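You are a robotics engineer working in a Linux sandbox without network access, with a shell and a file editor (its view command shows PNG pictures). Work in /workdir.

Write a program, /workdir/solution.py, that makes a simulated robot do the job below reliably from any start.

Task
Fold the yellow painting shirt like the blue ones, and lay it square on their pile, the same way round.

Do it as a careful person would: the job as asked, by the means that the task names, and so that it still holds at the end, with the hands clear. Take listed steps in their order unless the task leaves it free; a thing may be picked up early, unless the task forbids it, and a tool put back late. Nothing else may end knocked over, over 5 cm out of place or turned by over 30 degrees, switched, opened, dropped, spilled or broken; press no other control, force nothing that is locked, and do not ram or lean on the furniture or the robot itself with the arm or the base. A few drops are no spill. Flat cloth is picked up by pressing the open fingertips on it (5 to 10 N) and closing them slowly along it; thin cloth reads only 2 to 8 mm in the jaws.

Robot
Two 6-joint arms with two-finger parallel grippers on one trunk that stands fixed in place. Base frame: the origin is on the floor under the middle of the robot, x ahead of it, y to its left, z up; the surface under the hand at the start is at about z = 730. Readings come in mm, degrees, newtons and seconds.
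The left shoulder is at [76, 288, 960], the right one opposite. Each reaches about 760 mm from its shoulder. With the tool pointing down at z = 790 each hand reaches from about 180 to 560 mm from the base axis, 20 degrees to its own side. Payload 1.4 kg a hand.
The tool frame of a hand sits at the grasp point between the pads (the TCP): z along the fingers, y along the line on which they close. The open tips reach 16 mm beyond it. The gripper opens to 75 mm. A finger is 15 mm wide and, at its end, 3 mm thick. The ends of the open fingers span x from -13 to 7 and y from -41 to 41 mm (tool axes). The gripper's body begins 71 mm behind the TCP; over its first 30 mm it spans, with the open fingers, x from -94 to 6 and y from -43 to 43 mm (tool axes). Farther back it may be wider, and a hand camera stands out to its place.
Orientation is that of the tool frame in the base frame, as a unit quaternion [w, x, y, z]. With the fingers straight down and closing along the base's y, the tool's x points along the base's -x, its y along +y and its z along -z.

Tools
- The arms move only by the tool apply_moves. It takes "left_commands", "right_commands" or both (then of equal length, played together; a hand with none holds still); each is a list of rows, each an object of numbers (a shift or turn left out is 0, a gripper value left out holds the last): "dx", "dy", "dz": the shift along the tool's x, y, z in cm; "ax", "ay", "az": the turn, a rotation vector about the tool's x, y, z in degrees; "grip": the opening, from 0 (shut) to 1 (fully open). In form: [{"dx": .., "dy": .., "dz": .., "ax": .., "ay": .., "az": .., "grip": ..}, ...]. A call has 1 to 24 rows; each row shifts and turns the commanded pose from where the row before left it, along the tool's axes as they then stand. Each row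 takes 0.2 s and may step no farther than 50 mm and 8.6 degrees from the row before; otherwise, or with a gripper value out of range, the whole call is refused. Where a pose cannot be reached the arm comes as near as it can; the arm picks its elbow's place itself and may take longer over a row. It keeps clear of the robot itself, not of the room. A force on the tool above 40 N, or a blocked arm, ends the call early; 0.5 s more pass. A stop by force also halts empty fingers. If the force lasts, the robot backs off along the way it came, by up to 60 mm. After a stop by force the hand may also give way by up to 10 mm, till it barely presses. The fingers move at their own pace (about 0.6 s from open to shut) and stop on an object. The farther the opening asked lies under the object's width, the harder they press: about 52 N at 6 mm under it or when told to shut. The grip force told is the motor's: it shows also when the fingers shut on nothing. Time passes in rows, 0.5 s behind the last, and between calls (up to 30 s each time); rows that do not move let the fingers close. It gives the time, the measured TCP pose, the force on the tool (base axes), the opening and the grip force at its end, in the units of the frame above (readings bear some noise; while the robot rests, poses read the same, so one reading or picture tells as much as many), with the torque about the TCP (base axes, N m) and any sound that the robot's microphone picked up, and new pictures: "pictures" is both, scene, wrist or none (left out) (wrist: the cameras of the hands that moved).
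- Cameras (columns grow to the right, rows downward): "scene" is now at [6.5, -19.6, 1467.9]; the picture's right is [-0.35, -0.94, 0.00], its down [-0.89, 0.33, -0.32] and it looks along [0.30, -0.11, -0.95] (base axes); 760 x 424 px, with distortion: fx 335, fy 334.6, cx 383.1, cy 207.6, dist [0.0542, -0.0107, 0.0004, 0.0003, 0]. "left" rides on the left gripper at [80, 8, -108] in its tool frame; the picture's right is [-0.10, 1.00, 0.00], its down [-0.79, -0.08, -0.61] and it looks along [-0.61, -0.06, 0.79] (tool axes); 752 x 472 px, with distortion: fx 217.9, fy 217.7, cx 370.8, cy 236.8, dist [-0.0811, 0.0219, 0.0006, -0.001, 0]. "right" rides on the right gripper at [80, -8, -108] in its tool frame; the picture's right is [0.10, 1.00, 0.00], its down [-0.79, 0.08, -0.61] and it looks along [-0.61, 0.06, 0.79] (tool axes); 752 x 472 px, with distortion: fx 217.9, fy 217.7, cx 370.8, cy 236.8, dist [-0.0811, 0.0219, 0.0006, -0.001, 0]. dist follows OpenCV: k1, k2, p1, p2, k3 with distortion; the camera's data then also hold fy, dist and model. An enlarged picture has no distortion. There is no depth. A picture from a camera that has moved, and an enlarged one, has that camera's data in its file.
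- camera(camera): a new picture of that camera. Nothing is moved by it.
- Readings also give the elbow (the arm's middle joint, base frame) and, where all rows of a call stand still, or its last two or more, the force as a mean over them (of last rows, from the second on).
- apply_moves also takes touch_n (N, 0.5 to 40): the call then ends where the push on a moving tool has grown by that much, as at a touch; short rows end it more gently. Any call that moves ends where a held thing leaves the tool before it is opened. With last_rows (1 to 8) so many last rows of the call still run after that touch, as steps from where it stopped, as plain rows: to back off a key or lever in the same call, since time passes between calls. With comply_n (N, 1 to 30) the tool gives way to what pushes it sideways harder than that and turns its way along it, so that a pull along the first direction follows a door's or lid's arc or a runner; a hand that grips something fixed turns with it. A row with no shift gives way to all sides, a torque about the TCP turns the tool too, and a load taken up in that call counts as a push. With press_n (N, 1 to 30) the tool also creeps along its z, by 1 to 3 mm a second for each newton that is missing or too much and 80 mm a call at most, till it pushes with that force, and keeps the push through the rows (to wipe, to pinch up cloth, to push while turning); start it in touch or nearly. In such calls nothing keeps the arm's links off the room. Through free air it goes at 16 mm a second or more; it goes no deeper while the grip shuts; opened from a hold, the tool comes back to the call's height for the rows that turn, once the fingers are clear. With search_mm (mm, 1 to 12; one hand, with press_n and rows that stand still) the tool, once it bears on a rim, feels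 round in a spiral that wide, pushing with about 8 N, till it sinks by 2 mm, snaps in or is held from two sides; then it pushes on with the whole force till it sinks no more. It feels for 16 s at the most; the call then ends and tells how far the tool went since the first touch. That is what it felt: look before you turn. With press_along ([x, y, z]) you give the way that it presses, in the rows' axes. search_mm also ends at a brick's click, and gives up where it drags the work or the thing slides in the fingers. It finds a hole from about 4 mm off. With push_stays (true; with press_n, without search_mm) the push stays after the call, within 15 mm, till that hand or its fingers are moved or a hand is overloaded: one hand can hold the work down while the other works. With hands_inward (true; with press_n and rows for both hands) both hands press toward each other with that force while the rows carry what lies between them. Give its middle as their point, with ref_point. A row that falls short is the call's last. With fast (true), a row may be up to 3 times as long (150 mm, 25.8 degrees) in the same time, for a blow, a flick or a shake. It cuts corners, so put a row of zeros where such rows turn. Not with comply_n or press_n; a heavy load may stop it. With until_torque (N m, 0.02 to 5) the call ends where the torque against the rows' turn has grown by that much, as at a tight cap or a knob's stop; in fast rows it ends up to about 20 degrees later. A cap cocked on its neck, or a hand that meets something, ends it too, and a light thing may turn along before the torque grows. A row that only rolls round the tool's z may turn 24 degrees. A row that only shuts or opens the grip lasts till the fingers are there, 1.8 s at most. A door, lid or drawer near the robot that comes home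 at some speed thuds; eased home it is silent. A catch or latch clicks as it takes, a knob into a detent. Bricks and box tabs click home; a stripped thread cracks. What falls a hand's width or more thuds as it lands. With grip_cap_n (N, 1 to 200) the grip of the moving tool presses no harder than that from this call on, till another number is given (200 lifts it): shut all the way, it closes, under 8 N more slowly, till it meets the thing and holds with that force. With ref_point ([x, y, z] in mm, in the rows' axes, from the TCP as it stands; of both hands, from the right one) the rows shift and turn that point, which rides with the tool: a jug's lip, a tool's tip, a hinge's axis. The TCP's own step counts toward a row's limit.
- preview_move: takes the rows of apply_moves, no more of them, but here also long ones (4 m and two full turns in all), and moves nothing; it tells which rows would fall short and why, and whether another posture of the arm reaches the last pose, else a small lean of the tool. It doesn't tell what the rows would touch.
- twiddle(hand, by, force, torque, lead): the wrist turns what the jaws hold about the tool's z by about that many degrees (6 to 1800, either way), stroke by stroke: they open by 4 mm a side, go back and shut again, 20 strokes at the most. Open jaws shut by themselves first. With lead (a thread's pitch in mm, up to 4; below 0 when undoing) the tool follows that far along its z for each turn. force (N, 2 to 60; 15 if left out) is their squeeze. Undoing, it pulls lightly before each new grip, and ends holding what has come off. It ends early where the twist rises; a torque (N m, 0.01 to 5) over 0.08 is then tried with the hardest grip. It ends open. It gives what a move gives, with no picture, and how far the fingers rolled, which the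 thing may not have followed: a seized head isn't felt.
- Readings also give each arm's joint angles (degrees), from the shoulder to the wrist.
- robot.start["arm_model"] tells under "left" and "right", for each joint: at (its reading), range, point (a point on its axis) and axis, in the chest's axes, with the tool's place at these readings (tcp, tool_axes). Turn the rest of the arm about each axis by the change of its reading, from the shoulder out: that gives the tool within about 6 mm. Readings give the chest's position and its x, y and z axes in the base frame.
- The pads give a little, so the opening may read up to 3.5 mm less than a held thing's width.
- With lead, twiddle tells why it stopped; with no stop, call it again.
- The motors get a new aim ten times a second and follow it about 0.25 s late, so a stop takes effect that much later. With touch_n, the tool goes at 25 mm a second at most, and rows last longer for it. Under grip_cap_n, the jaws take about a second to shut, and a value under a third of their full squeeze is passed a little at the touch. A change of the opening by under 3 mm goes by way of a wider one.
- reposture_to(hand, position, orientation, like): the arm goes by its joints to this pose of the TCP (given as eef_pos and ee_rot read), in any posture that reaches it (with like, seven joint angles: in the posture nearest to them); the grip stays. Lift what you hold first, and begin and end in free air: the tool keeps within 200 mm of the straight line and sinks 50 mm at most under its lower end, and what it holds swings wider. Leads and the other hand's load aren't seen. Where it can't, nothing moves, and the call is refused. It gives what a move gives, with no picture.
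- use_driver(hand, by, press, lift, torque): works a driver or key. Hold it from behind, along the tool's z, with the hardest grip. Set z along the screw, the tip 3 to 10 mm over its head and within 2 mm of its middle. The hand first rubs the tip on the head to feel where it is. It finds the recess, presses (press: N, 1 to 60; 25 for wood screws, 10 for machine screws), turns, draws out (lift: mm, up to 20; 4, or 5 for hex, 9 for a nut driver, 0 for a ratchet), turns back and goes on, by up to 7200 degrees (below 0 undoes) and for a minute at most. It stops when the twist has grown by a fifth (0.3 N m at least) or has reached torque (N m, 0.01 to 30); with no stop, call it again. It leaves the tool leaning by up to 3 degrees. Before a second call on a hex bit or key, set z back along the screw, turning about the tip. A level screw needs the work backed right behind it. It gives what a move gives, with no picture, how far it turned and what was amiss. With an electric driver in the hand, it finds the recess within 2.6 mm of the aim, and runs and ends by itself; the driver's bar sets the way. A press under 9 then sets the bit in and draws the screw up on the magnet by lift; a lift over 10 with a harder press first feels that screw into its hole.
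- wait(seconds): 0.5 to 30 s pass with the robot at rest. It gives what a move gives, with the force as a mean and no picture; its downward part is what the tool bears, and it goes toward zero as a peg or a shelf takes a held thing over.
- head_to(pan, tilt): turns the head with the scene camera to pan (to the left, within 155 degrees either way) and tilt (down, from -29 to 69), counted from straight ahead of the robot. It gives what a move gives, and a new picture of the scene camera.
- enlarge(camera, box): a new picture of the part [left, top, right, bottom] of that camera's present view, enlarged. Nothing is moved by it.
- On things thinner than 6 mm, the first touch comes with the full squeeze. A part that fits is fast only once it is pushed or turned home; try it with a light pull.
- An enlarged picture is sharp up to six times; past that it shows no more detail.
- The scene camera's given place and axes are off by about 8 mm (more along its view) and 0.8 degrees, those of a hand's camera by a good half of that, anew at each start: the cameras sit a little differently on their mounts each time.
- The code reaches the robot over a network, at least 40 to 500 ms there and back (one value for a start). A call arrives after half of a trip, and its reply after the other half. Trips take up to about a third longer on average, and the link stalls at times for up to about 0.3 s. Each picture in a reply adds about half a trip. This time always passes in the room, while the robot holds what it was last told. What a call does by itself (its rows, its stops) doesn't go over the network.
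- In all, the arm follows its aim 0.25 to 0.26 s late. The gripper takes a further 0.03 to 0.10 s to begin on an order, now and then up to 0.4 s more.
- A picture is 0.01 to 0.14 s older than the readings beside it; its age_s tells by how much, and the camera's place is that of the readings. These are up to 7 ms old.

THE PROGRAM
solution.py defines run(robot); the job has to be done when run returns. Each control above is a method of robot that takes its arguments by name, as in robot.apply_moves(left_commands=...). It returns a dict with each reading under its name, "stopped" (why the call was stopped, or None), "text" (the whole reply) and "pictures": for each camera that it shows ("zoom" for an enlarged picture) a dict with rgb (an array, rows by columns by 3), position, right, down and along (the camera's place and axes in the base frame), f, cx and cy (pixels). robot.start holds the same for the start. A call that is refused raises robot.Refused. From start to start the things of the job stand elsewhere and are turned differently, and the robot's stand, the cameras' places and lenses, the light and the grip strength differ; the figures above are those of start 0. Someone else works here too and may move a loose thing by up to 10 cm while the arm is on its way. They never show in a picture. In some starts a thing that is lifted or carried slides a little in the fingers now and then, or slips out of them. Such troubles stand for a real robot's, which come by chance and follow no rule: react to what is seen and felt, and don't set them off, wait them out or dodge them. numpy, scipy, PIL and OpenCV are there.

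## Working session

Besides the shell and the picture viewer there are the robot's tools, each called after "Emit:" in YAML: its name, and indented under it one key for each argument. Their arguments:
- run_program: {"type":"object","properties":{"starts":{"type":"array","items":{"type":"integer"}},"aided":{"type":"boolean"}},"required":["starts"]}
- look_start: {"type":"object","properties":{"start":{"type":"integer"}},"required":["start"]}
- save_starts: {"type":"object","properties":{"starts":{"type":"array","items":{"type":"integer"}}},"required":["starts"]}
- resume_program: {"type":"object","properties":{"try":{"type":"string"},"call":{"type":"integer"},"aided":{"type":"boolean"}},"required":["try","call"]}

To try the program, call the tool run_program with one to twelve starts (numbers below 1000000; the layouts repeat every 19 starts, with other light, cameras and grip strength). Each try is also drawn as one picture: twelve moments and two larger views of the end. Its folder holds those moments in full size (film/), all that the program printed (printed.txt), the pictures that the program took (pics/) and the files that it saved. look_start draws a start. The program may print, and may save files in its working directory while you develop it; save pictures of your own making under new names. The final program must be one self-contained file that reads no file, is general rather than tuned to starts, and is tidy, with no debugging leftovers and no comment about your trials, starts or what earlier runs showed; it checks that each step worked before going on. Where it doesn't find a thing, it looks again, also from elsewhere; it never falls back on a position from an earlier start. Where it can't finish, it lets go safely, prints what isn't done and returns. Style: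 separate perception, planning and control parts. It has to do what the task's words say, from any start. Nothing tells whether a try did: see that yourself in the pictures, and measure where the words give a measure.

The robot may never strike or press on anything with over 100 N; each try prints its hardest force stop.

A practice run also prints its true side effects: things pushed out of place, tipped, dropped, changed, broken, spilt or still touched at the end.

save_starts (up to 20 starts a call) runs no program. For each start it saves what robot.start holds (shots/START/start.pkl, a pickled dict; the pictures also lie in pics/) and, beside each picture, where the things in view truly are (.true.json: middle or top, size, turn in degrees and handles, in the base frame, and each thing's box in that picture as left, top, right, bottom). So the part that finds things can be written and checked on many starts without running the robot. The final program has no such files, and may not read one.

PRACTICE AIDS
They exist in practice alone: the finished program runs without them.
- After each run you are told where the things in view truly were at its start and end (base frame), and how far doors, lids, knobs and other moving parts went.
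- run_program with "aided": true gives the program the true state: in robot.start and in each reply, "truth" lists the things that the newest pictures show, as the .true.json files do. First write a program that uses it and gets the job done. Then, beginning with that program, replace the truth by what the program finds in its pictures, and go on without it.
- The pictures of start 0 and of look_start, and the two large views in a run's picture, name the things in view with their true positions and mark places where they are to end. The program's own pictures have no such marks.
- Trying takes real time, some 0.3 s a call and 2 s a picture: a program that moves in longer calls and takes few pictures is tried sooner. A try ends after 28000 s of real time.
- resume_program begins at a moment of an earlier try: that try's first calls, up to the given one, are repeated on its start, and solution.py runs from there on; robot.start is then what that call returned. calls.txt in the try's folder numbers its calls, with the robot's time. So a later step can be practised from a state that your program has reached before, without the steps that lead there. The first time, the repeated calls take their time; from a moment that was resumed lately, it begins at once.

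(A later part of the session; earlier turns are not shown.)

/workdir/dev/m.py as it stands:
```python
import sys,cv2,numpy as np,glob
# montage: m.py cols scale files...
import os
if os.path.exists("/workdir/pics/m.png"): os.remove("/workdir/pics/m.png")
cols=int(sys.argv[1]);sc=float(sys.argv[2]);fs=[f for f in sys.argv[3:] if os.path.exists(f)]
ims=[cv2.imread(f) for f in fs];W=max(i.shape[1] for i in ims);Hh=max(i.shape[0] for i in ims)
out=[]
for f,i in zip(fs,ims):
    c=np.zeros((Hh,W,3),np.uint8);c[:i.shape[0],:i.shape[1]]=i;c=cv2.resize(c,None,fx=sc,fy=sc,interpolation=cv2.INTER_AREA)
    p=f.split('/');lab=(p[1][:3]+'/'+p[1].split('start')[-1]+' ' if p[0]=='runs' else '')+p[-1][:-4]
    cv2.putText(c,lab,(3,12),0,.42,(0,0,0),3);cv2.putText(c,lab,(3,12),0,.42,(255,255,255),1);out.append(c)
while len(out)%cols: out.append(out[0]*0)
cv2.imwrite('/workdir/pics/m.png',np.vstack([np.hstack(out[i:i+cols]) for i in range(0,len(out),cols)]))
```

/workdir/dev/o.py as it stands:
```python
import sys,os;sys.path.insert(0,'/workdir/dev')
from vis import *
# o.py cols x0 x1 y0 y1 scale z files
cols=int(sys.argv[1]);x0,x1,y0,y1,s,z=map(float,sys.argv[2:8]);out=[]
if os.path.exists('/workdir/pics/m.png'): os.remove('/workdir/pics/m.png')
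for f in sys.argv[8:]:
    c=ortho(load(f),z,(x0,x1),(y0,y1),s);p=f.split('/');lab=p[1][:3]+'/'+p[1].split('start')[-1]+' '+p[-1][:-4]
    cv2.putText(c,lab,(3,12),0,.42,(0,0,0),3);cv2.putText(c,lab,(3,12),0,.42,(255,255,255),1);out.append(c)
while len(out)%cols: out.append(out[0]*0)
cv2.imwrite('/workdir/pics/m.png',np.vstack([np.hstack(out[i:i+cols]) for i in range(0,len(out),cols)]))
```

Emit:
run_program:
  starts: [3,8,4,11,6,18]
  aided: true

```text
start 3: the program ran to its end; ended at 106 s after 44 calls; force stops 0; side effects: none; picture: runs/006_start3/film.png
truly, at the start (base frame, mm): yellow painting shirt middle [490.0, 10.0, 732.0], its own corners (two of the hem, then the upper outer ends) [[261.0, 180.0, 732.0], [256.0, -153.0, 732.0], [601.0, -244.0, 733.0], [608.0, 260.0, 733.0]], the middle of its top edge [693.0, 7.0, 732.0], 100% lying open; folded painting shirt middle [358.0, -483.0, 761.0], turned -89.0 degrees; folded painting shirt middle [356.0, -480.0, 740.0], turned -91.0 degrees
truly, at the end (base frame, mm): yellow painting shirt middle [372.0, -476.0, 790.0], its own corners (two of the hem, then the upper outer ends) [[379.0, -458.0, 774.0], [364.0, -486.0, 779.0], [460.0, -434.0, 779.0], [440.0, -453.0, 773.0]], the middle of its top edge [490.0, -475.0, 768.0], 26% lying open; folded painting shirt middle [358.0, -483.0, 761.0], turned -89.0 degrees; folded painting shirt middle [356.0, -480.0, 740.0], turned -91.0 degrees
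4 g0.0
  70.2 park  | l [266.  359.3 977.7] e[-1.  -0.7 -3.3] F[4.  0.  0.7] w37.5 g0.1 | r [ 158.3 -538.   981.4] e[-0.2 -0.6  0.4] F[ 0.3 -1.1  0. ] w37.8 g0.1
      T {'centre': [415.0, -82.0, 745.0], 'top_z': 799.0, 'own_corners': [[385.0, -180.0, 768.0], [442.0, -158.0, 772.0], [361.0, -129.0, 735.0], [400.0, -126.0, 742.0]], 'lies_open': 0.27, 'neck': [411.0, -201.0, 732.0]}
  74.2 travel  | r [407.3   4.4 795.8] e[1.  0.4 0.8] F[ 5.3  4.1 -0.5] w53.0 g0.1
lean {'left': array([[ 4.1, -8. ],
       [ 0. , -4. ],
       [ 0. ,  0. ],
       [ 0. ,  0. ]]), 'right': array([[0., 0.]])}
  76.1 press  | r [408.5   5.6 757.4] e[ 2.2  1.6 17.4] F[-7.1 -5.3  7.2] w53.0 g0.0
  81.9 close  | r [410.1   3.4 757.5] e[ 3.8 -0.6 17.5] F[-0.6 -1.6  6.5] w7.8 g19.3
  83.0 close  | r [410.1   3.4 757.5] e[ 3.8 -0.6 17.5] F[-1.2 -1.4  5.2] w7.8 g18.5
  84.0 close  | r [410.1   3.4 757.5] e[ 3.8 -0.6 17.5] F[-0.7 -1.6  5.9] w7.8 g18.0
  85.1 close  | r [410.1   3.4 757.5] e[ 3.8 -0.6 17.5] F[-1.4 -1.1  5.5] w7.8 g18.3
  88.8 lift  | r [ 404.2 -146.1 1010.3] e[-0.7 -0.7 -5. ] F[-2.9 -1.  -3.6] w7.1 g14.6
      T {'centre': [413.0, -153.0, 899.0], 'top_z': 1030.0, 'own_corners': [[372.0, -214.0, 852.0], [402.0, -198.0, 877.0], [384.0, -116.0, 834.0], [398.0, -161.0, 826.0]], 'lies_open': 0.1, 'neck': [430.0, -138.0, 774.0]}
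  92.6 carry  | r [ 451.  -479.2 1019.1] e[-2.6 -0.3 -1. ] F[-7.2  5.6 -5.8] w6.8 g12.9
      T {'centre': [460.0, -486.0, 907.0], 'top_z': 1036.0, 'own_corners': [[393.0, -482.0, 854.0], [418.0, -499.0, 882.0], [482.0, -442.0, 834.0], [457.0, -471.0, 833.0]], 'lies_open': 0.1, 'neck': [497.0, -490.0, 785.0]}
  97.2 place  | r [ 273.1 -481.9  812.9] e[ 5.1 -1.9  1.9] F[ 3.1 -3.4 -0.7] w6.8 g12.7
      T {'centre': [370.0, -477.0, 790.0], 'top_z': 836.0, 'own_corners': [[379.0, -458.0, 774.0], [364.0, -486.0, 779.0], [457.0, -434.0, 778.0], [440.0, -453.0, 773.0]], 'lies_open': 0.25, 'neck': [488.0, -477.0, 771.0]}
 103.0 open  | r [ 269.9 -479.6  812.2] e[1.9 0.4 1.2] F[0.7 1.7 0. ] w37.8 g0.1
 104.2 off  | r [ 267.8 -478.3  879.1] e[-0.2  1.7 -1.9] F[ 3.7 -2.2 -1.2] w37.8 g0.0
 105.9 park  | l [266.8 359.8 978.8] e[-0.2 -0.2 -2.2] F[ 0.5 -0.7 -0.5] w37.5 g0.0 | r [ 158.2 -537.2  979.5] e[-0.3  0.2 -1.5] F[-0.6  3.7 -3.1] w37.8 g0.0
      T {'centre': [372.0, -476.0, 790.0], 'top_z': 837.0, 'own_corners': [[379.0, -458.0, 774.0], [364.0, -486.0, 779.0], [460.0, -434.0, 779.0], [440.0, -453.0, 773.0]], 'lies_open': 0.26, 'neck': [490.0, -475.0, 768.0]}

start 8: the program ran to its end; ended at 106 s after 44 calls; force stops 0; side effects: none; picture: runs/006_start8/film.png
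truly, at the start (base frame, mm): yellow painting shirt middle [461.0, 57.0, 732.0], its own corners (two of the hem, then the upper outer ends) [[225.0, 217.0, 732.0], [235.0, -116.0, 732.0], [583.0, -192.0, 733.0], [568.0, 312.0, 733.0]], the middle of its top edge [664.0, 63.0, 732.0], 100% lying open; folded painting shirt middle [358.0, -383.0, 761.0], turned -89.0 degrees; folded painting shirt middle [356.0, -380.0, 740.0], turned -91.0 degrees
truly, at the end (base frame, mm): yellow painting shirt middle [410.0, -117.0, 745.0], its own corners (two of the hem, then the upper outer ends) [[401.0, -180.0, 789.0], [425.0, -188.0, 780.0], [354.0, -127.0, 735.0], [411.0, -123.0, 742.0]], the middle of its top edge [400.0, -200.0, 732.0], 21% lying open; folded painting shirt middle [358.0, -383.0, 761.0], turned -89.0 degrees; folded painting shirt middle [356.0, -380.0, 740.0], turned -91.0 degrees
truly, parts that move: door lever turns from 0 (shut) to 40 (open) degrees: -0 at the start, -0 to -0 on the way, -0 at the end
ight': array([[0., 0.],
       [0., 0.],
       [0., 0.],
       [0., 0.]])}
  76.3 open  | l [ 401.  -158.6  777.3] e[1.  3.4 3.6] F[ 0.2 -0.3  0.8] w29.5 g0.1
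  77.6 off  | l [ 400.1 -171.1  844.5] e[0.4 0.9 0.8] F[-7.  11.  -1.3] w29.5 g0.0
  81.4 park  | l [268.  358.6 980.2] e[ 1.  -1.4 -0.8] F[-4.  -2.4 -4.7] w37.4 g0.1 | r [ 157.8 -538.1  980.2] e[-0.7 -0.7 -0.8] F[-0.4  0.  -0.7] w37.6 g0.2
      T {'centre': [410.0, -117.0, 745.0], 'top_z': 792.0, 'own_corners': [[401.0, -180.0, 789.0], [425.0, -188.0, 780.0], [354.0, -127.0, 735.0], [411.0, -123.0, 742.0]], 'lies_open': 0.21, 'neck': [400.0, -200.0, 732.0]}
  85.6 travel  | r [402.8   3.7 795.7] e[ 0.2 -1.3  0.7] F[-9.7 -8.3  0.6] w52.6 g0.0
lean {'left': array([[  4.4, -11.2],
       [  2.8,  -2.9],
       [  0. ,   0. ],
       [  0. ,   0. ]]), 'right': array([[0., 0.]])}
  87.5 press  | r [404.2   5.9 748.1] e[1.6 0.9 8.1] F[-3.8 -2.8  3. ] w52.6 g0.1
  89.2 close  | r [403.1   0.  747.7] e[ 0.5 -5.   7.7] F[-0.9 -1.1  1.8] w0.0 g40.1
  93.0 lift  | r [ 395.6 -144.3 1011.5] e[-0.3 -0.1 -3.8] F[-1.9 -0.1 -3.9] w0.0 g39.6
      T {'centre': [410.0, -117.0, 745.0], 'top_z': 792.0, 'own_corners': [[401.0, -180.0, 789.0], [425.0, -188.0, 780.0], [354.0, -127.0, 735.0], [411.0, -123.0, 742.0]], 'lies_open': 0.21, 'neck': [400.0, -200.0, 732.0]}
  96.1 carry  | r [ 454.1 -381.2 1019.2] e[-0.6 -2.3 -1.2] F[-1.1  1.3 -0.7] w0.0 g40.2
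      T {'centre': [410.0, -117.0, 745.0], 'top_z': 792.0, 'own_corners': [[401.0, -180.0, 789.0], [425.0, -188.0, 780.0], [354.0, -127.0, 735.0], [411.0, -123.0, 742.0]], 'lies_open': 0.21, 'neck': [400.0, -200.0, 732.0]}
 100.8 place  | r [ 266.8 -380.4  810.7] e[-1.2 -0.4 -0.3] F[ 2.2 -0.3  0.6] w0.0 g40.0
      T {'centre': [410.0, -117.0, 745.0], 'top_z': 792.0, 'own_corners': [[401.0, -180.0, 789.0], [425.0, -188.0, 780.0], [354.0, -127.0, 735.0], [411.0, -123.0, 742.0]], 'lies_open': 0.21, 'neck': [400.0, -200.0, 732.0]}
 102.1 open  | r [ 266.1 -380.8  809.9] e[-1.9 -0.8 -1.1] F[ 0.8 -0.2 -0.7] w38.0 g0.0
 103.3 off  | r [ 267.1 -380.9  879.4] e[-0.9 -0.9 -1.6] F[ 0.3  0.7 -3.1] w38.0 g0.1
 105.9 park  | l [268.2 358.7 981.7] e[ 1.2 -1.3  0.7] F[ 1.2 -0.9 -1.2] w37.4 g0.1 | r [ 158.  -535.2  981.5] e[-0.5  2.2  0.5] F[-1.8  5.3 -4.1] w38.0 g0.0
      T {'centre': [410.0, -117.0, 745.0], 'top_z': 792.0, 'own_corners': [[401.0, -180.0, 789.0], [425.0, -188.0, 780.0], [354.0, -127.0, 735.0], [411.0, -123.0, 742.0]], 'lies_open': 0.21, 'neck': [400.0, -200.0, 732.0]}

start 4: the program ran to its end; ended at 118 s after 41 calls; force stops 0; side effects: none; picture: runs/006_start4/film.png
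truly, at the start (base frame, mm): yellow painting shirt middle [440.0, 7.0, 732.0], its own corners (two of the hem, then the upper outer ends) [[201.0, 162.0, 732.0], [217.0, -170.0, 732.0], [567.0, -239.0, 732.0], [542.0, 265.0, 733.0]], the middle of its top edge [643.0, 17.0, 732.0], 100% lying open; folded painting shirt middle [308.0, -483.0, 761.0], turned -89.0 degrees; folded painting shirt middle [306.0, -480.0, 740.0], turned -91.0 degrees
truly, at the end (base frame, mm): yellow painting shirt middle [309.0, -483.0, 793.0], its own corners (two of the hem, then the upper outer ends) [[364.0, -376.0, 772.0], [351.0, -525.0, 773.0], [336.0, -424.0, 808.0], [324.0, -447.0, 801.0]], the middle of its top edge [387.0, -457.0, 778.0], 24% lying open; folded painting shirt middle [308.0, -483.0, 761.0], turned -89.0 degrees; folded painting shirt middle [306.0, -480.0, 740.0], turned -91.0 degrees
]]), 'right': array([[0., 0.],
       [0., 0.],
       [0., 0.],
       [0., 0.]])}
  83.5 open  | l [ 395.4 -167.1  776.5] e[0.8 1.  2. ] F[-1.5  2.4 -0.3] w29.7 g0.0
  85.1 off  | l [ 397.4 -177.8  851.1] e[1.7 0.2 6.6] F[-6.1  8.1 -0.6] w29.7 g0.0
  88.8 park  | l [265.6 361.5 977.9] e[-1.4  1.5 -3.1] F[-0.9 -1.4 -2.5] w37.8 g0.0 | r [ 157.1 -537.1  979.9] e[-1.4  0.3 -1.1] F[-0.7  1.8 -0.5] w37.4 g0.0
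      T {'centre': [414.0, -95.0, 745.0], 'top_z': 791.0, 'own_corners': [[347.0, -128.0, 776.0], [387.0, -113.0, 774.0], [371.0, -137.0, 735.0], [368.0, -100.0, 746.0]], 'lies_open': 0.26, 'neck': [403.0, -204.0, 732.0]}
  93.6 travel  | r [381.9 -16.3 798. ] e[ 2.4 -2.9  3. ] F[-8.6 -6.9  0.1] w52.4 g0.1
lean {'left': array([[ 4.6, -7.7],
       [ 0.2, -4. ],
       [ 0. ,  0. ],
       [ 0. ,  0. ]]), 'right': array([[0., 0.]])}
  95.7 press  | r [382.5 -14.8 755.9] e[ 3.  -1.4 15.9] F[-2.5 -2.   5.8] w52.4 g0.2
  97.8 close  | r [382.2 -16.8 754.8] e[ 2.7 -3.4 14.8] F[ 0.  -1.6  5.7] w5.9 g56.4
 102.0 lift  | r [ 392.6 -164.6 1009.6] e[-0.3 -2.5 -5.7] F[-2.4 -1.8 -3.5] w5.9 g57.1
      T {'centre': [406.0, -179.0, 904.0], 'top_z': 1017.0, 'own_corners': [[323.0, -154.0, 817.0], [446.0, -244.0, 771.0], [377.0, -153.0, 874.0], [372.0, -164.0, 909.0]], 'lies_open': 0.13, 'neck': [391.0, -172.0, 804.0]}
 106.3 carry  | r [ 405.  -478.6 1019.2] e[ 0.3  0.3 -1.2] F[ 3.6 -0.5  0.3] w5.7 g56.9
      T {'centre': [407.0, -481.0, 911.0], 'top_z': 1027.0, 'own_corners': [[408.0, -395.0, 826.0], [353.0, -525.0, 776.0], [430.0, -443.0, 887.0], [411.0, -444.0, 918.0]], 'lies_open': 0.13, 'neck': [427.0, -455.0, 815.0]}
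 111.5 place  | r [ 224.2 -483.8  810.5] e[ 6.2 -3.8 -0.5] F[ 3.5 -3.2  0.9] w5.7 g56.6
      T {'centre': [307.0, -483.0, 793.0], 'top_z': 838.0, 'own_corners': [[364.0, -377.0, 776.0], [351.0, -525.0, 773.0], [331.0, -425.0, 810.0], [319.0, -448.0, 802.0]], 'lies_open': 0.23, 'neck': [389.0, -457.0, 784.0]}
 113.2 open  | r [ 222.1 -483.3  810.2] e[ 4.1 -3.3 -0.8] F[ 0.8 -0.4 -1.2] w37.8 g0.0
 114.8 off  | r [ 218.6 -479.3  878.8] e[ 0.6  0.7 -2.2] F[ 0.1  1.8 -3. ] w37.8 g0.0
 117.0 park  | l [265.7 361.9 978.8] e[-1.3  1.9 -2.2] F[0.8 0.4 0. ] w37.8 g0.1 | r [ 160.  -538.5  981.9] e[ 1.5 -1.1  0.9] F[-3.2  4.9 -2.9] w37.8 g0.1
      T {'centre': [309.0, -483.0, 793.0], 'top_z': 834.0, 'own_corners': [[364.0, -376.0, 772.0], [351.0, -525.0, 773.0], [336.0, -424.0, 808.0], [324.0, -447.0, 801.0]], 'lies_open': 0.24, 'neck': [387.0, -457.0, 778.0]}

start 11: the program ran to its end; ended at 101 s after 41 calls; force stops 0; side effects: none; picture: runs/006_start11/film.png
truly, at the start (base frame, mm): yellow painting shirt middle [443.0, 35.0, 732.0], its own corners (two of the hem, then the upper outer ends) [[226.0, 220.0, 732.0], [199.0, -112.0, 732.0], [537.0, -225.0, 733.0], [578.0, 278.0, 733.0]], the middle of its top edge [645.0, 19.0, 732.0], 100% lying open; folded painting shirt middle [358.0, -383.0, 761.0], turned -89.0 degrees; folded painting shirt middle [356.0, -380.0, 740.0], turned -91.0 degrees
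truly, at the end (base frame, mm): yellow painting shirt middle [404.0, -384.0, 793.0], its own corners (two of the hem, then the upper outer ends) [[404.0, -299.0, 774.0], [472.0, -358.0, 768.0], [433.0, -334.0, 805.0], [460.0, -300.0, 774.0]], the middle of its top edge [508.0, -384.0, 762.0], 24% lying open; folded painting shirt middle [358.0, -383.0, 761.0], turned -89.0 degrees; folded painting shirt middle [356.0, -380.0, 740.0], turned -91.0 degrees
 ]]), 'right': array([[0., 0.],
       [0., 0.],
       [0., 0.],
       [0., 0.]])}
  71.9 open  | l [ 414.7 -152.2  779.1] e[1.7 1.1 5.9] F[-2.4  2.9  0. ] w30.4 g0.1
  73.2 off  | l [ 417.5 -160.4  845.5] e[3.4 2.8 2.3] F[-8.4 12.  -0.7] w30.4 g0.0
  76.7 park  | l [267.1 358.8 979. ] e[ 0.1 -1.2 -2. ] F[-3.5 -1.7 -3.5] w37.4 g0.0 | r [ 160.6 -536.9  980.4] e[ 2.1  0.5 -0.6] F[-0.8 -0.7 -0.4] w37.9 g0.0
      T {'centre': [419.0, -103.0, 746.0], 'top_z': 789.0, 'own_corners': [[404.0, -141.0, 789.0], [439.0, -62.0, 751.0], [354.0, -126.0, 735.0], [384.0, -109.0, 745.0]], 'lies_open': 0.24, 'neck': [420.0, -204.0, 732.0]}
  80.9 travel  | r [396.8 -16.5 794.1] e[ 0.9 -3.  -0.9] F[-8.6 -7.1  1. ] w52.9 g0.1
lean {'left': array([[  5.5, -10.7],
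       [  3. ,  -2.7],
       [  0. ,   0. ],
       [  0. ,   0. ]]), 'right': array([[0., 0.]])}
  82.8 press  | r [399.6 -13.3 753.2] e[ 3.7  0.2 13.2] F[-3.1 -2.3  5.2] w52.9 g0.0
  84.3 close  | r [399.7 -13.8 751.5] e[ 3.8 -0.3 11.5] F[2.2 0.7 3.8] w1.7 g49.8
  88.1 lift  | r [ 409.  -162.6 1010. ] e[-0.7 -0.4 -5.3] F[6.  2.9 2. ] w1.7 g50.2
      T {'centre': [415.0, -163.0, 861.0], 'top_z': 1005.0, 'own_corners': [[358.0, -213.0, 760.0], [446.0, -219.0, 737.0], [399.0, -110.0, 842.0], [361.0, -129.0, 793.0]], 'lies_open': 0.13, 'neck': [414.0, -140.0, 760.0]}
  91.0 carry  | r [ 454.3 -379.  1017.4] e[-0.4 -0.1 -3. ] F[2.8 0.1 0. ] w1.7 g49.5
      T {'centre': [467.0, -374.0, 866.0], 'top_z': 1012.0, 'own_corners': [[404.0, -300.0, 774.0], [473.0, -354.0, 765.0], [508.0, -346.0, 845.0], [478.0, -312.0, 802.0]], 'lies_open': 0.13, 'neck': [502.0, -376.0, 763.0]}
  95.6 place  | r [ 275.8 -382.3  811.9] e[ 7.8 -2.3  0.9] F[ 6.1 -1.1 -0.6] w1.7 g49.8
      T {'centre': [401.0, -383.0, 793.0], 'top_z': 840.0, 'own_corners': [[404.0, -299.0, 774.0], [471.0, -357.0, 768.0], [430.0, -334.0, 806.0], [459.0, -298.0, 779.0]], 'lies_open': 0.23, 'neck': [508.0, -382.0, 769.0]}
  96.9 open  | r [ 275.3 -382.1  811.7] e[ 7.3 -2.1  0.7] F[ 2.6  0.2 -0.4] w37.7 g0.0
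  98.1 off  | r [ 270.9 -379.4  879.6] e[ 2.9  0.6 -1.4] F[-1.2  1.1 -2.3] w37.7 g0.0
 100.7 park  | l [267.7 359.1 980.4] e[ 0.7 -0.9 -0.6] F[-0.5 -0.3 -1.8] w37.4 g0.0 | r [ 161.5 -537.2  981.2] e[3.  0.2 0.2] F[-2.4  5.7 -4. ] w37.7 g0.1
      T {'centre': [404.0, -384.0, 793.0], 'top_z': 839.0, 'own_corners': [[404.0, -299.0, 774.0], [472.0, -358.0, 768.0], [433.0, -334.0, 805.0], [460.0, -300.0, 774.0]], 'lies_open': 0.24, 'neck': [508.0, -384.0, 762.0]}

start 6: the program ran to its end; ended at 99 s after 41 calls; force stops 0; side effects: none; picture: runs/006_start6/film.png
truly, at the start (base frame, mm): yellow painting shirt middle [428.0, -54.0, 732.0], its own corners (two of the hem, then the upper outer ends) [[220.0, 141.0, 732.0], [177.0, -189.0, 732.0], [509.0, -319.0, 733.0], [574.0, 181.0, 733.0]], the middle of its top edge [629.0, -80.0, 732.0], 100% lying open; folded painting shirt middle [308.0, -483.0, 761.0], turned -89.0 degrees; folded painting shirt middle [306.0, -480.0, 740.0], turned -91.0 degrees
truly, at the end (base frame, mm): yellow painting shirt middle [359.0, -499.0, 790.0], its own corners (two of the hem, then the upper outer ends) [[376.0, -451.0, 786.0], [322.0, -526.0, 773.0], [417.0, -518.0, 731.0], [385.0, -428.0, 773.0]], the middle of its top edge [448.0, -490.0, 732.0], 26% lying open; folded painting shirt middle [308.0, -483.0, 761.0], turned -89.0 degrees; folded painting shirt middle [306.0, -480.0, 740.0], turned -91.0 degrees
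]), 'right': array([[0., 0.],
       [0., 0.],
       [0., 0.],
       [0., 0.]])}
  67.3 open  | l [ 464.  -164.6  776.2] e[4.  2.7 3.5] F[ 1.9 -1.6  0.6] w29.6 g0.0
  68.7 off  | l [ 463.7 -173.9  851.4] e[3.2 3.4 8.7] F[-9.8 13.2  0.2] w29.8 g0.1
  72.9 park  | l [266.9 361.1 980.6] e[-0.1  1.1 -0.4] F[-2.2 -2.3 -2.7] w37.8 g0.0 | r [ 157.7 -540.5  976.9] e[-0.8 -3.1 -4.1] F[0.1 0.9 0. ] w37.4 g0.1
      T {'centre': [472.0, -76.0, 745.0], 'top_z': 789.0, 'own_corners': [[454.0, -160.0, 762.0], [483.0, -137.0, 766.0], [415.0, -130.0, 735.0], [441.0, -113.0, 744.0]], 'lies_open': 0.28, 'neck': [469.0, -195.0, 732.0]}
  77.4 travel  | r [454.1   9.4 797.4] e[ 0.4 -0.1  3. ] F[-8.9 -8.1  0.9] w52.3 g0.0
lean {'left': array([[  8.4, -11.7],
       [  4.1,  -3.9],
       [  0. ,   0. ],
       [  0. ,   0. ]]), 'right': array([[8. , 0.4]])}
  79.4 press  | r [454.9  11.4 755.6] e[ 1.2  1.9 16.2] F[ 2.3 -0.1  5.7] w52.5 g0.7
  81.1 close  | r [456.7  10.1 753.8] e[ 3.   0.6 14.4] F[-3.6 -2.8  5.2] w2.5 g57.9
  85.0 lift  | r [ 456.7 -141.2 1008.4] e[-2.6 -1.1 -6.3] F[6.5 1.9 2.7] w2.5 g57.5
      T {'centre': [467.0, -141.0, 858.0], 'top_z': 1022.0, 'own_corners': [[426.0, -121.0, 817.0], [423.0, -210.0, 827.0], [457.0, -129.0, 750.0], [421.0, -114.0, 785.0]], 'lies_open': 0.13, 'neck': [476.0, -151.0, 732.0]}
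  88.9 carry  | r [ 403.4 -476.9 1017.4] e[-1.3  2.  -3. ] F[ 5.2 -2.9  2.9] w2.5 g57.7
      T {'centre': [413.0, -501.0, 859.0], 'top_z': 1029.0, 'own_corners': [[402.0, -451.0, 829.0], [329.0, -516.0, 822.0], [422.0, -516.0, 733.0], [411.0, -428.0, 804.0]], 'lies_open': 0.15, 'neck': [434.0, -495.0, 732.0]}
  93.9 place  | r [ 222.6 -479.1  811.3] e[4.6 0.9 0.3] F[ 4.8 -2.9 -0.7] w2.5 g58.0
      T {'centre': [356.0, -499.0, 791.0], 'top_z': 831.0, 'own_corners': [[373.0, -453.0, 788.0], [322.0, -526.0, 773.0], [417.0, -518.0, 731.0], [385.0, -428.0, 773.0]], 'lies_open': 0.25, 'neck': [448.0, -490.0, 732.0]}
  95.4 open  | r [ 221.5 -478.4  811.5] e[3.5 1.6 0.5] F[ 0.7  0.2 -0.1] w37.6 g0.1
  96.7 off  | r [ 219.3 -476.8  877.8] e[ 1.3  3.2 -3.2] F[ 0.4  0.5 -2.8] w37.6 g0.2
  98.6 park  | l [266.9 361.1 980.7] e[-0.1  1.1 -0.3] F[ 0.6 -0.4 -0.4] w37.8 g0.0 | r [ 159.1 -536.7  977.7] e[ 0.6  0.7 -3.3] F[-0.7  4.9 -3.1] w37.6 g0.0
      T {'centre': [359.0, -499.0, 790.0], 'top_z': 832.0, 'own_corners': [[376.0, -451.0, 786.0], [322.0, -526.0, 773.0], [417.0, -518.0, 731.0], [385.0, -428.0, 773.0]], 'lies_open': 0.26, 'neck': [448.0, -490.0, 732.0]}

start 18: the program ran to its end; ended at 92 s after 41 calls; force stops 1, the hardest at 41 N; side effects: none; picture: runs/006_start18/film.png
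truly, at the start (base frame, mm): yellow painting shirt middle [480.0, 33.0, 732.0], its own corners (two of the hem, then the upper outer ends) [[263.0, 219.0, 732.0], [235.0, -113.0, 732.0], [573.0, -228.0, 733.0], [616.0, 275.0, 733.0]], the middle of its top edge [682.0, 16.0, 732.0], 100% lying open; folded painting shirt middle [358.0, -433.0, 761.0], turned -89.0 degrees; folded painting shirt middle [356.0, -430.0, 740.0], turned -91.0 degrees
truly, at the end (base frame, mm): yellow painting shirt middle [509.0, -243.0, 752.0], its own corners (two of the hem, then the upper outer ends) [[455.0, -223.0, 749.0], [568.0, -333.0, 733.0], [499.0, -274.0, 731.0], [345.0, -312.0, 731.0]], the middle of its top edge [495.0, -218.0, 731.0], 29% lying open; folded painting shirt middle [358.0, -433.0, 761.0], turned -89.0 degrees; folded painting shirt middle [356.0, -430.0, 740.0], turned -91.0 degrees
0, 731.0]], 'lies_open': 0.29, 'neck': [495.0, -218.0, 731.0]}
  72.3 travel  | r [ 315.3 -122.9  794.3] e[ 0.5 -2.6 -0.7] F[-3.2 -1.5  1. ] w52.9 g0.1
      > stops so far: 1, the hardest at 41 N
lean {'left': array([[ 40.7, -38. ],
       [ 20.2, -17.7],
       [ 10.9,  -9.5],
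       [  8. ,  -4. ]]), 'right': array([[0., 0.]])}
  74.1 press  | r [ 317.  -120.   745.8] e[2.2 0.3 5.8] F[ 0.7 -0.6  6.7] w52.9 g0.0
      > stops so far: 1, the hardest at 41 N
  75.5 close  | r [ 315.8 -118.3  745.5] e[1.  2.  5.5] F[0.6 0.3 5.9] w0.0 g44.3
      > stops so far: 1, the hardest at 41 N
  79.0 lift  | r [ 439.9 -192.7 1015.1] e[-0.7 -0.3  0.2] F[-5.8 -2.5 -3.6] w0.0 g44.5
      > stops so far: 1, the hardest at 41 N
      T {'centre': [509.0, -243.0, 752.0], 'top_z': 809.0, 'own_corners': [[455.0, -223.0, 749.0], [568.0, -333.0, 733.0], [499.0, -274.0, 731.0], [345.0, -312.0, 731.0]], 'lies_open': 0.29, 'neck': [495.0, -218.0, 731.0]}
  82.9 carry  | r [ 453.2 -430.4 1018.9] e[-0.4 -0.4 -1.5] F[ 3.5 -0.8  2.2] w0.0 g44.6
      > stops so far: 1, the hardest at 41 N
      T {'centre': [509.0, -243.0, 752.0], 'top_z': 809.0, 'own_corners': [[455.0, -223.0, 749.0], [568.0, -333.0, 733.0], [499.0, -274.0, 731.0], [345.0, -312.0, 731.0]], 'lies_open': 0.29, 'neck': [495.0, -218.0, 731.0]}
  87.5 place  | r [ 268.6 -429.1  810.8] e[ 0.6  0.9 -0.2] F[ 3.7  0.5 -2.6] w0.0 g44.6
      > stops so far: 1, the hardest at 41 N
      T {'centre': [509.0, -243.0, 752.0], 'top_z': 809.0, 'own_corners': [[455.0, -223.0, 749.0], [568.0, -333.0, 733.0], [499.0, -274.0, 731.0], [345.0, -312.0, 731.0]], 'lies_open': 0.29, 'neck': [495.0, -218.0, 731.0]}
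  88.8 open  | r [ 268.4 -429.   811.2] e[0.4 1.  0.2] F[ 1.  -0.6 -0.8] w38.1 g0.2
      > stops so far: 1, the hardest at 41 N
  90.0 off  | r [ 267.8 -428.4  878.5] e[-0.2  1.6 -2.5] F[ 2.4 -0.4 -1. ] w38.1 g0.0
      > stops so far: 1, the hardest at 41 N
  91.5 park  | l [267.4 422.5 983. ] e[ 0.4 62.5  2. ] F[1.5 2.8 1.6] w37.0 g0.1 | r [ 211.3 -484.1  929.9] e[ 52.8  53.3 -51.1] F[-1.1  3.5 -3. ] w38.1 g0.1
      > left hand out of reach, approached as far as the arm can: row 3 (row 3: joint 4 at its end (1 is at the shoulder); short by 16.0 mm and 5.0 degrees)
      > stops so far: 1, the hardest at 41 N
      T {'centre': [509.0, -243.0, 752.0], 'top_z': 809.0, 'own_corners': [[455.0, -223.0, 749.0], [568.0, -333.0, 733.0], [499.0, -274.0, 731.0], [345.0, -312.0, 731.0]], 'lies_open': 0.29, 'neck': [495.0, -218.0, 731.0]}
```

```bash
cd /workdir; ls -lt runs/*/printed.txt | head -6
```

```text
-rw-r--r-- 1 agent agent  7584 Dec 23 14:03 runs/006_start4/printed.txt
-rw-r--r-- 1 agent agent  8016 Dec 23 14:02 runs/006_start3/printed.txt
-rw-r--r-- 1 agent agent  7791 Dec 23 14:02 runs/006_start11/printed.txt
-rw-r--r-- 1 agent agent  7829 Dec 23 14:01 runs/006_start6/printed.txt
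-rw-r--r-- 1 agent agent  8044 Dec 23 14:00 runs/006_start8/printed.txt
-rw-r--r-- 1 agent agent  9284 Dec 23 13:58 runs/006_start18/printed.txt
```

```bash
cd /workdir; for s in 3 8 4 11 6 18; do ls runs/006_start$s/pics/*zoom.png; done > /tmp/z; python3 dev/o.py 3 220 620 -260 280 1.1 738 $(awk 'NR%3==1' /tmp/z) $(awk 'NR%3==2' /tmp/z); grep -h -B3 -A1 STOP runs/006_start18/printed.txt | cut -c1-330; for s in 3 4 6; do echo; grep -A1 -E "close|pull|fold2" runs/006_start$s/printed.txt | grep -v -E "^--| up|lift|fold3" | head -9| cut -c1-260; done
```

```text
  62.3 open  | l [ 535.2 -231.4  859.8] e[-137.9   83.6   94.5] F[-3.3  1.7  0. ] w30.0 g0.0
  63.1 off  | l [ 537.4 -234.3  884. ] e[-144.4   85.6   48.7] F[-4.6  3.8  2.5] w30.0 g0.0
      > left hand out of reach, approached as far as the arm can: row 1 (row 1: the arm is stretched; short by 20.0 mm and 0.0 degrees)
  68.3 park STOP stopped in row 20 (left hand): the force on the tool passed its limit at 41 N (the readings are from after the stop); the commanded pose is now the measured one | l [269.5 435.7 979.2] e[ 4.7 74.6 -1.2] F[ 0.2 -1.9  1.1] w37.0 g0.1 | r [ 158.7 -537.3  980.4] e[ 0.2  0.1 -0.6] F[-0.2 -0.2 -0.4] w37.8 g0.0
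      > stops so far: 1, the hardest at 41 N

   8.2 close  | l [285.4 -91.2 752.2] e[ 4.1 -4.2 13.9] F[0.1 2.  4.4] w3.1 g58.2 | r [653.  -92.6 751.4] e[ 9.2  3.7 18.2] F[ 1.2 -0.4  3.2] w2.5 g52.9
  35.4 close  | l [372.4 200.  747.1] e[6.2 0.4 9.1] F[-0.9  0.3  6.5] w5.3 g7.3 | r [ 292.2 -104.4  748.2] e[ 5.7  4.8 10.2] F[-1.5 -1.8  8.7] w2.8 g18.2
  36.5 close  | l [372.4 200.  747.1] e[6.2 0.4 9.1] F[-0.6  0.   6.5] w5.3 g7.1 | r [ 292.2 -104.3  748.2] e[ 5.7  4.9 10.2] F[-1.4 -1.6  9.4] w2.8 g18.1
  37.6 close  | l [372.4 200.  747.1] e[6.2 0.4 9.1] F[ 0.3 -0.1  7. ] w5.3 g7.1 | r [ 292.2 -104.3  748.2] e[ 5.7  4.9 10.2] F[-0.6 -1.5  9.4] w2.8 g17.9
  38.7 close  | l [372.4 200.  747.1] e[6.2 0.4 9.1] F[ 0.1 -0.2  5.7] w5.3 g6.8 | r [ 292.2 -104.3  748.2] e[ 5.7  4.9 10.2] F[-0.9 -1.6  9.6] w2.8 g17.7
flap {'left': np.float64(63.491914878583486), 'right': np.float64(131.33468263616828)}
  41.8 pull  | l [290.4 201.9 780.9] e[ 2.8 -0.4 -0.4] F[ 4.8 -0.3 -1.5] w3.1 g57.9 | r [ 231.4 -115.   822.5] e[3.5 1.2 0.2] F[ 4.   0.7 -2.7] w2.8 g17.5
      T {'centre': [387.0, -11.0, 744.0], 'top_z': 821.0, 'own_corners': [[292.0, 218.0, 762.0], [429.0, 213.0, 744.0], [361.0, -132.0, 738.0], [223.0, -118.0, 798.0]], 'lies_open': 0.7, 'neck': [411.0, -203.0, 732.0]}
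  45.9 fold2  | l [364.8 199.1 766.9] e[-0.4 -0.5  0.9] F[-1.9  0.7 -0.5] w3.1 g57.6 | r [ 419.1 -119.9  767.8] e[-1.7  2.   1.8] F[-6.6 -0.3  1. ] w2.8 g17.5

  13.7 close  | l [ 241.5 -105.4  752.9] e[-0.9 -3.9 15.1] F[-0.9  2.1  4.9] w2.9 g52.1 | r [610.9 -84.6 757. ] e[ 8.9  4.  22.3] F[-3.5 -1.8  4.8] w3.1 g25.7
  43.2 close  | l [404.5 199.4 749. ] e[ 5.3 -0.7 11. ] F[-0.7 -0.3  5.5] w3.3 g26.4 | r [306.5 -77.9 751.5] e[10.2  6.8 13.5] F[-0.5 -1.8  9.6] w2.2 g56.9
flap {'left': np.float64(30.538997834904052), 'right': np.float64(122.41346991310525)}
  46.7 pull  | l [312.2 202.8 761.3] e[ 1.3 -0.4 -0.2] F[ 2.3 -0.2 -1.4] w3.3 g26.7 | r [239.5 -92.5 816.3] e[ 4.1  0.2 -0.7] F[ 5.3  3.9 -1.8] w2.2 g56.9
      T {'centre': [387.0, -13.0, 744.0], 'top_z': 816.0, 'own_corners': [[294.0, 216.0, 734.0], [430.0, 205.0, 752.0], [371.0, -140.0, 737.0], [214.0, -92.0, 777.0]], 'lies_open': 0.7, 'neck': [404.0, -207.0, 732.0]}
  51.3 fold2  | l [330.5 200.9 764.2] e[-1.8 -1.6 -1.8] F[-1.3 -0.4 -3.3] w3.3 g27.2 | r [412.1 -94.6 767.8] e[-0.7  2.2  1.8] F[-8.2 -1.9  2.5] w2.2 g56.8
      T {'centre': [412.0, -13.0, 738.0], 'top_z': 777.0, 'own_corners': [[311.0, 209.0, 747.0], [430.0, 205.0, 752.0], [371.0, -140.0, 735.0], [377.0, -99.0, 751.0]], 'lies_open': 0.53, 'neck': [404.0, -207.0, 732.0]}
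  70.0 close  | l [362.5 171.3 747.9] e[ 2.3 -1.5  7.9] F[1.  0.1 6.2] w3.7 g13.6
  71.6 close  | l [362.5 171.3 747.9] e[ 2.3 -1.5  7.9] F[0.4 1.2 5.8] w3.7 g13.3

  12.1 close  | l [ 213.8 -131.8  756.2] e[-2.5 -6.2 19. ] F[ 2.4 -2.2  4.5] w4.0 g17.6 | r [ 576.9 -173.8  745.3] e[3.7 2.3 8.7] F[-1.   0.   2.8] w3.4 g15.2
  13.3 close  | l [ 213.8 -131.8  756.2] e[-2.5 -6.2 19. ] F[ 2.  -1.9  4.6] w4.0 g17.7 | r [ 576.9 -173.8  745.3] e[3.7 2.3 8.7] F[-0.9 -0.6  1.7] w3.4 g14.9
  14.5 close  | l [ 213.8 -131.8  756.2] e[-2.5 -6.2 19. ] F[ 2.5 -2.6  4.8] w4.0 g17.3 | r [ 576.9 -173.8  745.3] e[3.7 2.3 8.7] F[-0.9 -0.5  2.2] w3.4 g15.3
  15.7 close  | l [ 213.8 -131.7  756.2] e[-2.5 -6.1 19. ] F[ 2.3 -2.2  3.9] w4.0 g17.6 | r [ 576.8 -173.8  745.3] e[3.6 2.3 8.7] F[-0.7  0.5  3.1] w3.4 g15.5
  39.1 close  | l [387.4 202.9 747.1] e[ 5.2 -0.7  9.1] F[-0.2  1.5  4.3] w2.9 g57.8 | r [ 299.7 -101.1  745.9] e[3.2 1.1 7.9] F[ 0.  -0.2  4.1] w2.3 g57.8
flap {'left': np.float64(47.64125963308794), 'right': np.float64(121.58507084289482)}
  41.7 pull  | l [350.3 204.7 771.2] e[ 1.4 -0.1 -0.6] F[ 3.3 -1.5 -1.9] w2.9 g58.3 | r [ 288.6 -107.7  815.7] e[ 4.   2.1 -0.6] F[ 2.   1.6 -0.8] w2.3 g58.0
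      T {'centre': [444.0, -10.0, 743.0], 'top_z': 818.0, 'own_corners': [[353.0, 221.0, 755.0], [471.0, 211.0, 745.0], [415.0, -140.0, 736.0], [272.0, -107.0, 794.0]], 'lies_open': 0.68, 'neck': [471.0, -204.0, 732.0]}
  46.1 fold2  | l [400.5 202.5 768. ] e[ 1.  -0.5  2. ] F[-3.1  0.1  2.7] w2.9 g58.2 | r [ 459.5 -113.8  767. ] e[-1.8  2.2  1. ] F[-5.5 -1.8  1.5] w2.3 g58.1
```

View /workdir/pics/m.png

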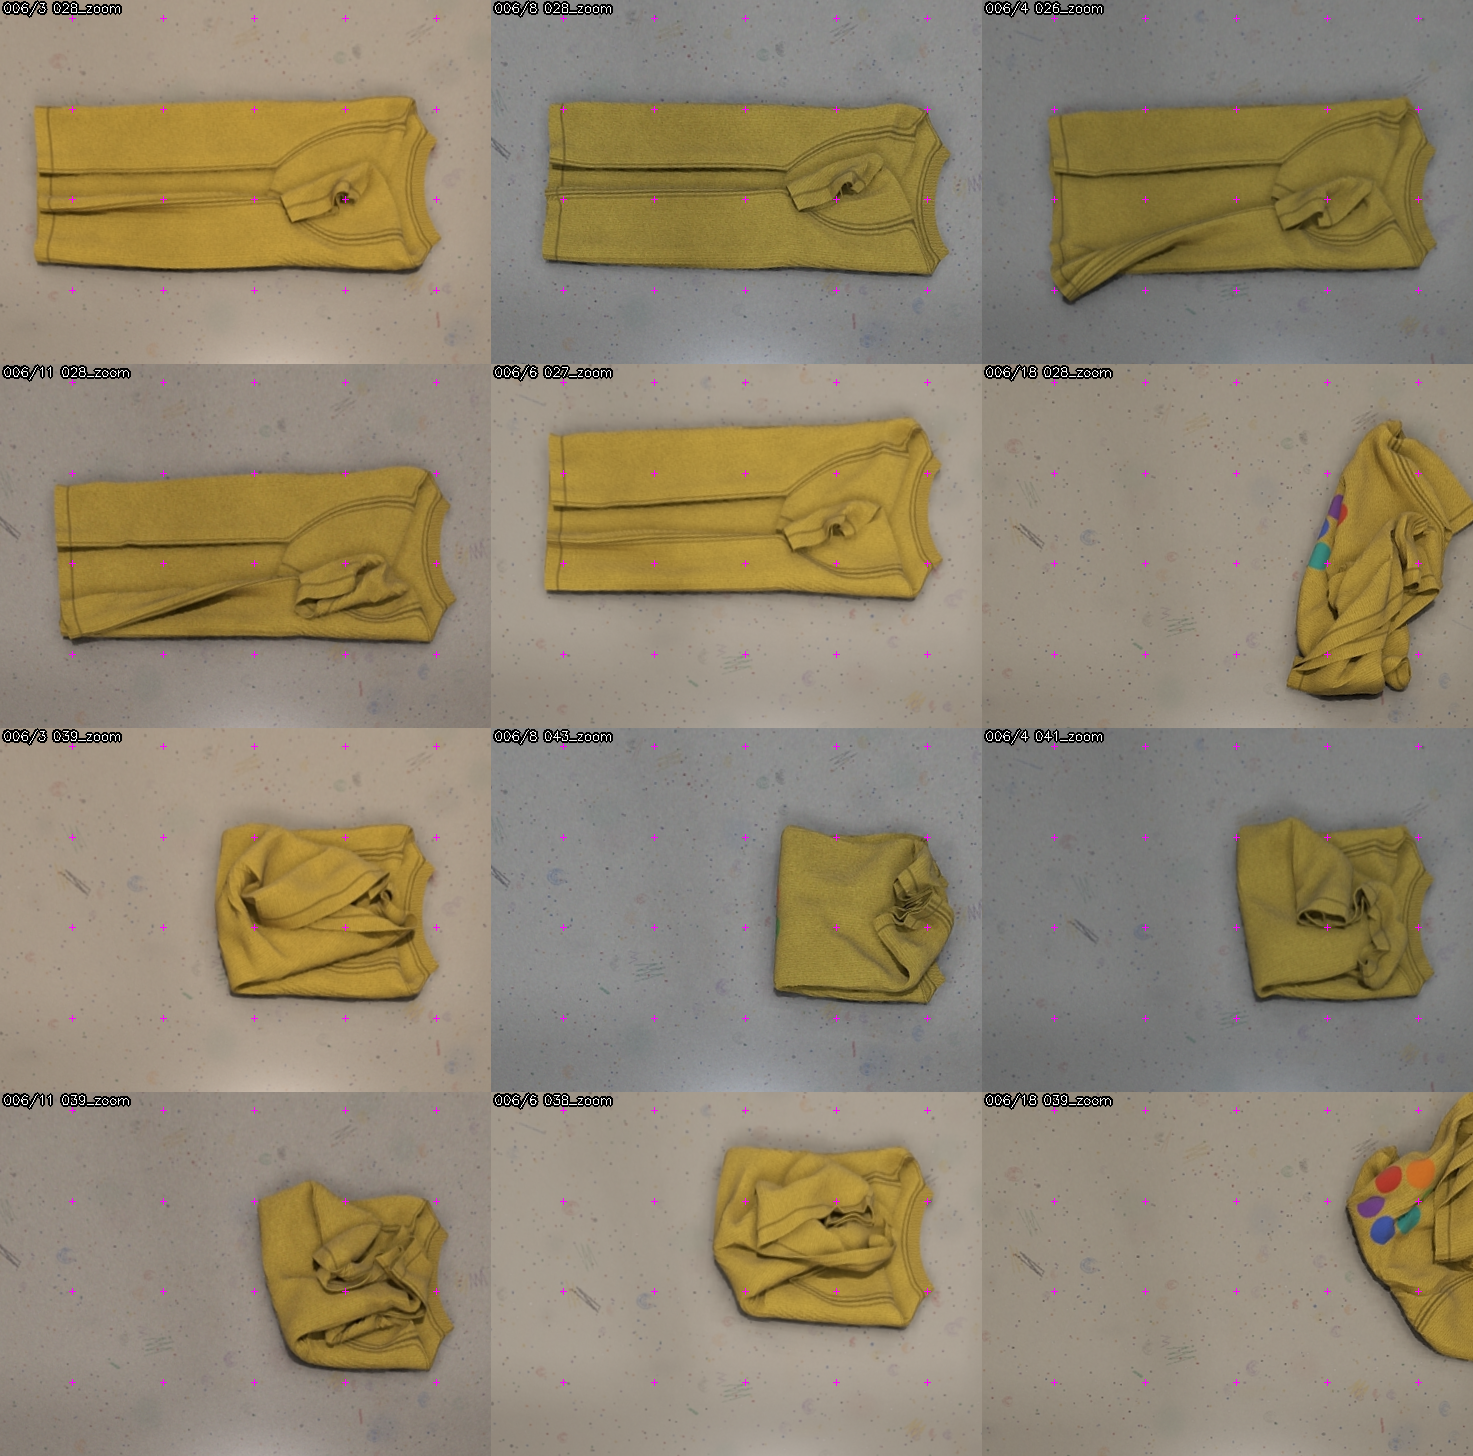

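```bash
cd /workdir; grep -v -E "^lean|^  +\[" runs/006_start18/printed.txt | head -9 | cut -c1-300; ls runs/006_start3/pics/*.png | xargs -n1 basename | tr '\n' ' '; python3 dev/m.py 3 .66 $(ls runs/006_start3/pics/*_right.png | sed -n '2,4p;7,9p') $(ls runs/006_start3/pics/*_scene.png | tail -3 | head -2) $(ls runs/006_start3/pics/*zoom.png | tail -1)
```

```text
   4.5 travel  | l [263.8 -46.5 794.6] e[-2.   2.2  1.3] F[-6.1  7.1  1.5] w38.1 g0.0 | r [622.8 -81.7 789.1] e[-2.8  1.9  0.9] F[-14.1  -5.1   1.9] w38.1 g0.1
   6.3 press  | l [267.7 -49.8 749. ] e[ 0.8 -1.3 10.8] F[-1.9  0.9  4.7] w38.1 g0.3 | r [633.3 -79.1 753.4] e[ 7.7  4.5 20.2] F[-4.6 -1.8  3.7] w38.1 g0.1
   8.3 close  | l [266.6 -49.4 747.3] e[-0.3 -0.9  9.1] F[0.2 0.5 3. ] w0.0 g44.6 | r [636.5 -78.1 753.3] e[10.9  5.5 20.1] F[-2.7 -0.6  3.8] w2.2 g57.8
  14.1 up  | l [ 236.1  192.9 1113.2] e[28.9 -2.2  1.8] F[3.6 1.1 4.1] w0.0 g44.4 | r [ 264.1 -187.3 1112.1] e[58.5  0.8 -1.1] F[ 0.6 -1.6  0.3] w2.0 g58.6
  15.1 up  | l [ 209.   194.  1112.8] e[ 1.8 -1.1  1.4] F[2.2 1.2 2.4] w0.0 g44.6 | r [ 203.8 -190.1 1112.4] e[-1.8 -2.  -0.8] F[-0.1  2.   4. ] w2.0 g58.2
      T {'centre': [219.0, -159.0, 891.0], 'top_z': 1105.0, 'own_corners': [[335.0, -81.0, 732.0], [163.0, -178.0, 732.0], [177.0, -253.0, 983.0], [229.0, -187.0, 759.0]], 'lies_open': 0.15, 'neck': [194.0, -224.0, 1011.0]}
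  21.0 lay  | l [559.7 189.4 772.7] e[-23.1  -1.2  12.1] F[-7.6  1.4  0.9] w0.0 g44.3 | r [ 565.  -181.2  774.5] e[-18.9   2.3  13.5] F[ 8.5  1.3 -0.4] w2.0 g58.7
  21.8 lay  | l [581.  189.7 763. ] e[-1.8 -0.9  2.4] F[ 8.3 -2.7 -1.2] w0.0 g44.7 | r [ 583.  -180.9  763.4] e[-0.9  2.6  2.4] F[-15.7  -1.2   1.4] w2.0 g58.2
  22.8 open  | l [582.5 190.  762.6] e[-0.3 -0.6  2. ] F[ 2.1 -1.7  0.1] w30.0 g0.1 | r [ 585.3 -181.2  763.9] e[1.4 2.3 2.9] F[-4.1 -0.4 -0.2] w30.0 g0.1
000_left.png 000_right.png 000_scene.png 001_scene.png 016_left.png 016_right.png 017_left.png 017_right.png 019_left.png 019_right.png 020_left.png 020_right.png 021_left.png 021_right.png 022_scene.png 023_left.png 023_right.png 023_scene.png 028_zoom.png 030_left.png 031_left.png 033_left.png 033_scene.png 039_zoom.png 042_right.png 043_right.png 045_right.png 046_right.png 047_right.png 048_right.png 048_scene.png 049_right.png 049_scene.png 050_right.png 050_scene.png 055_zoom.png 
```

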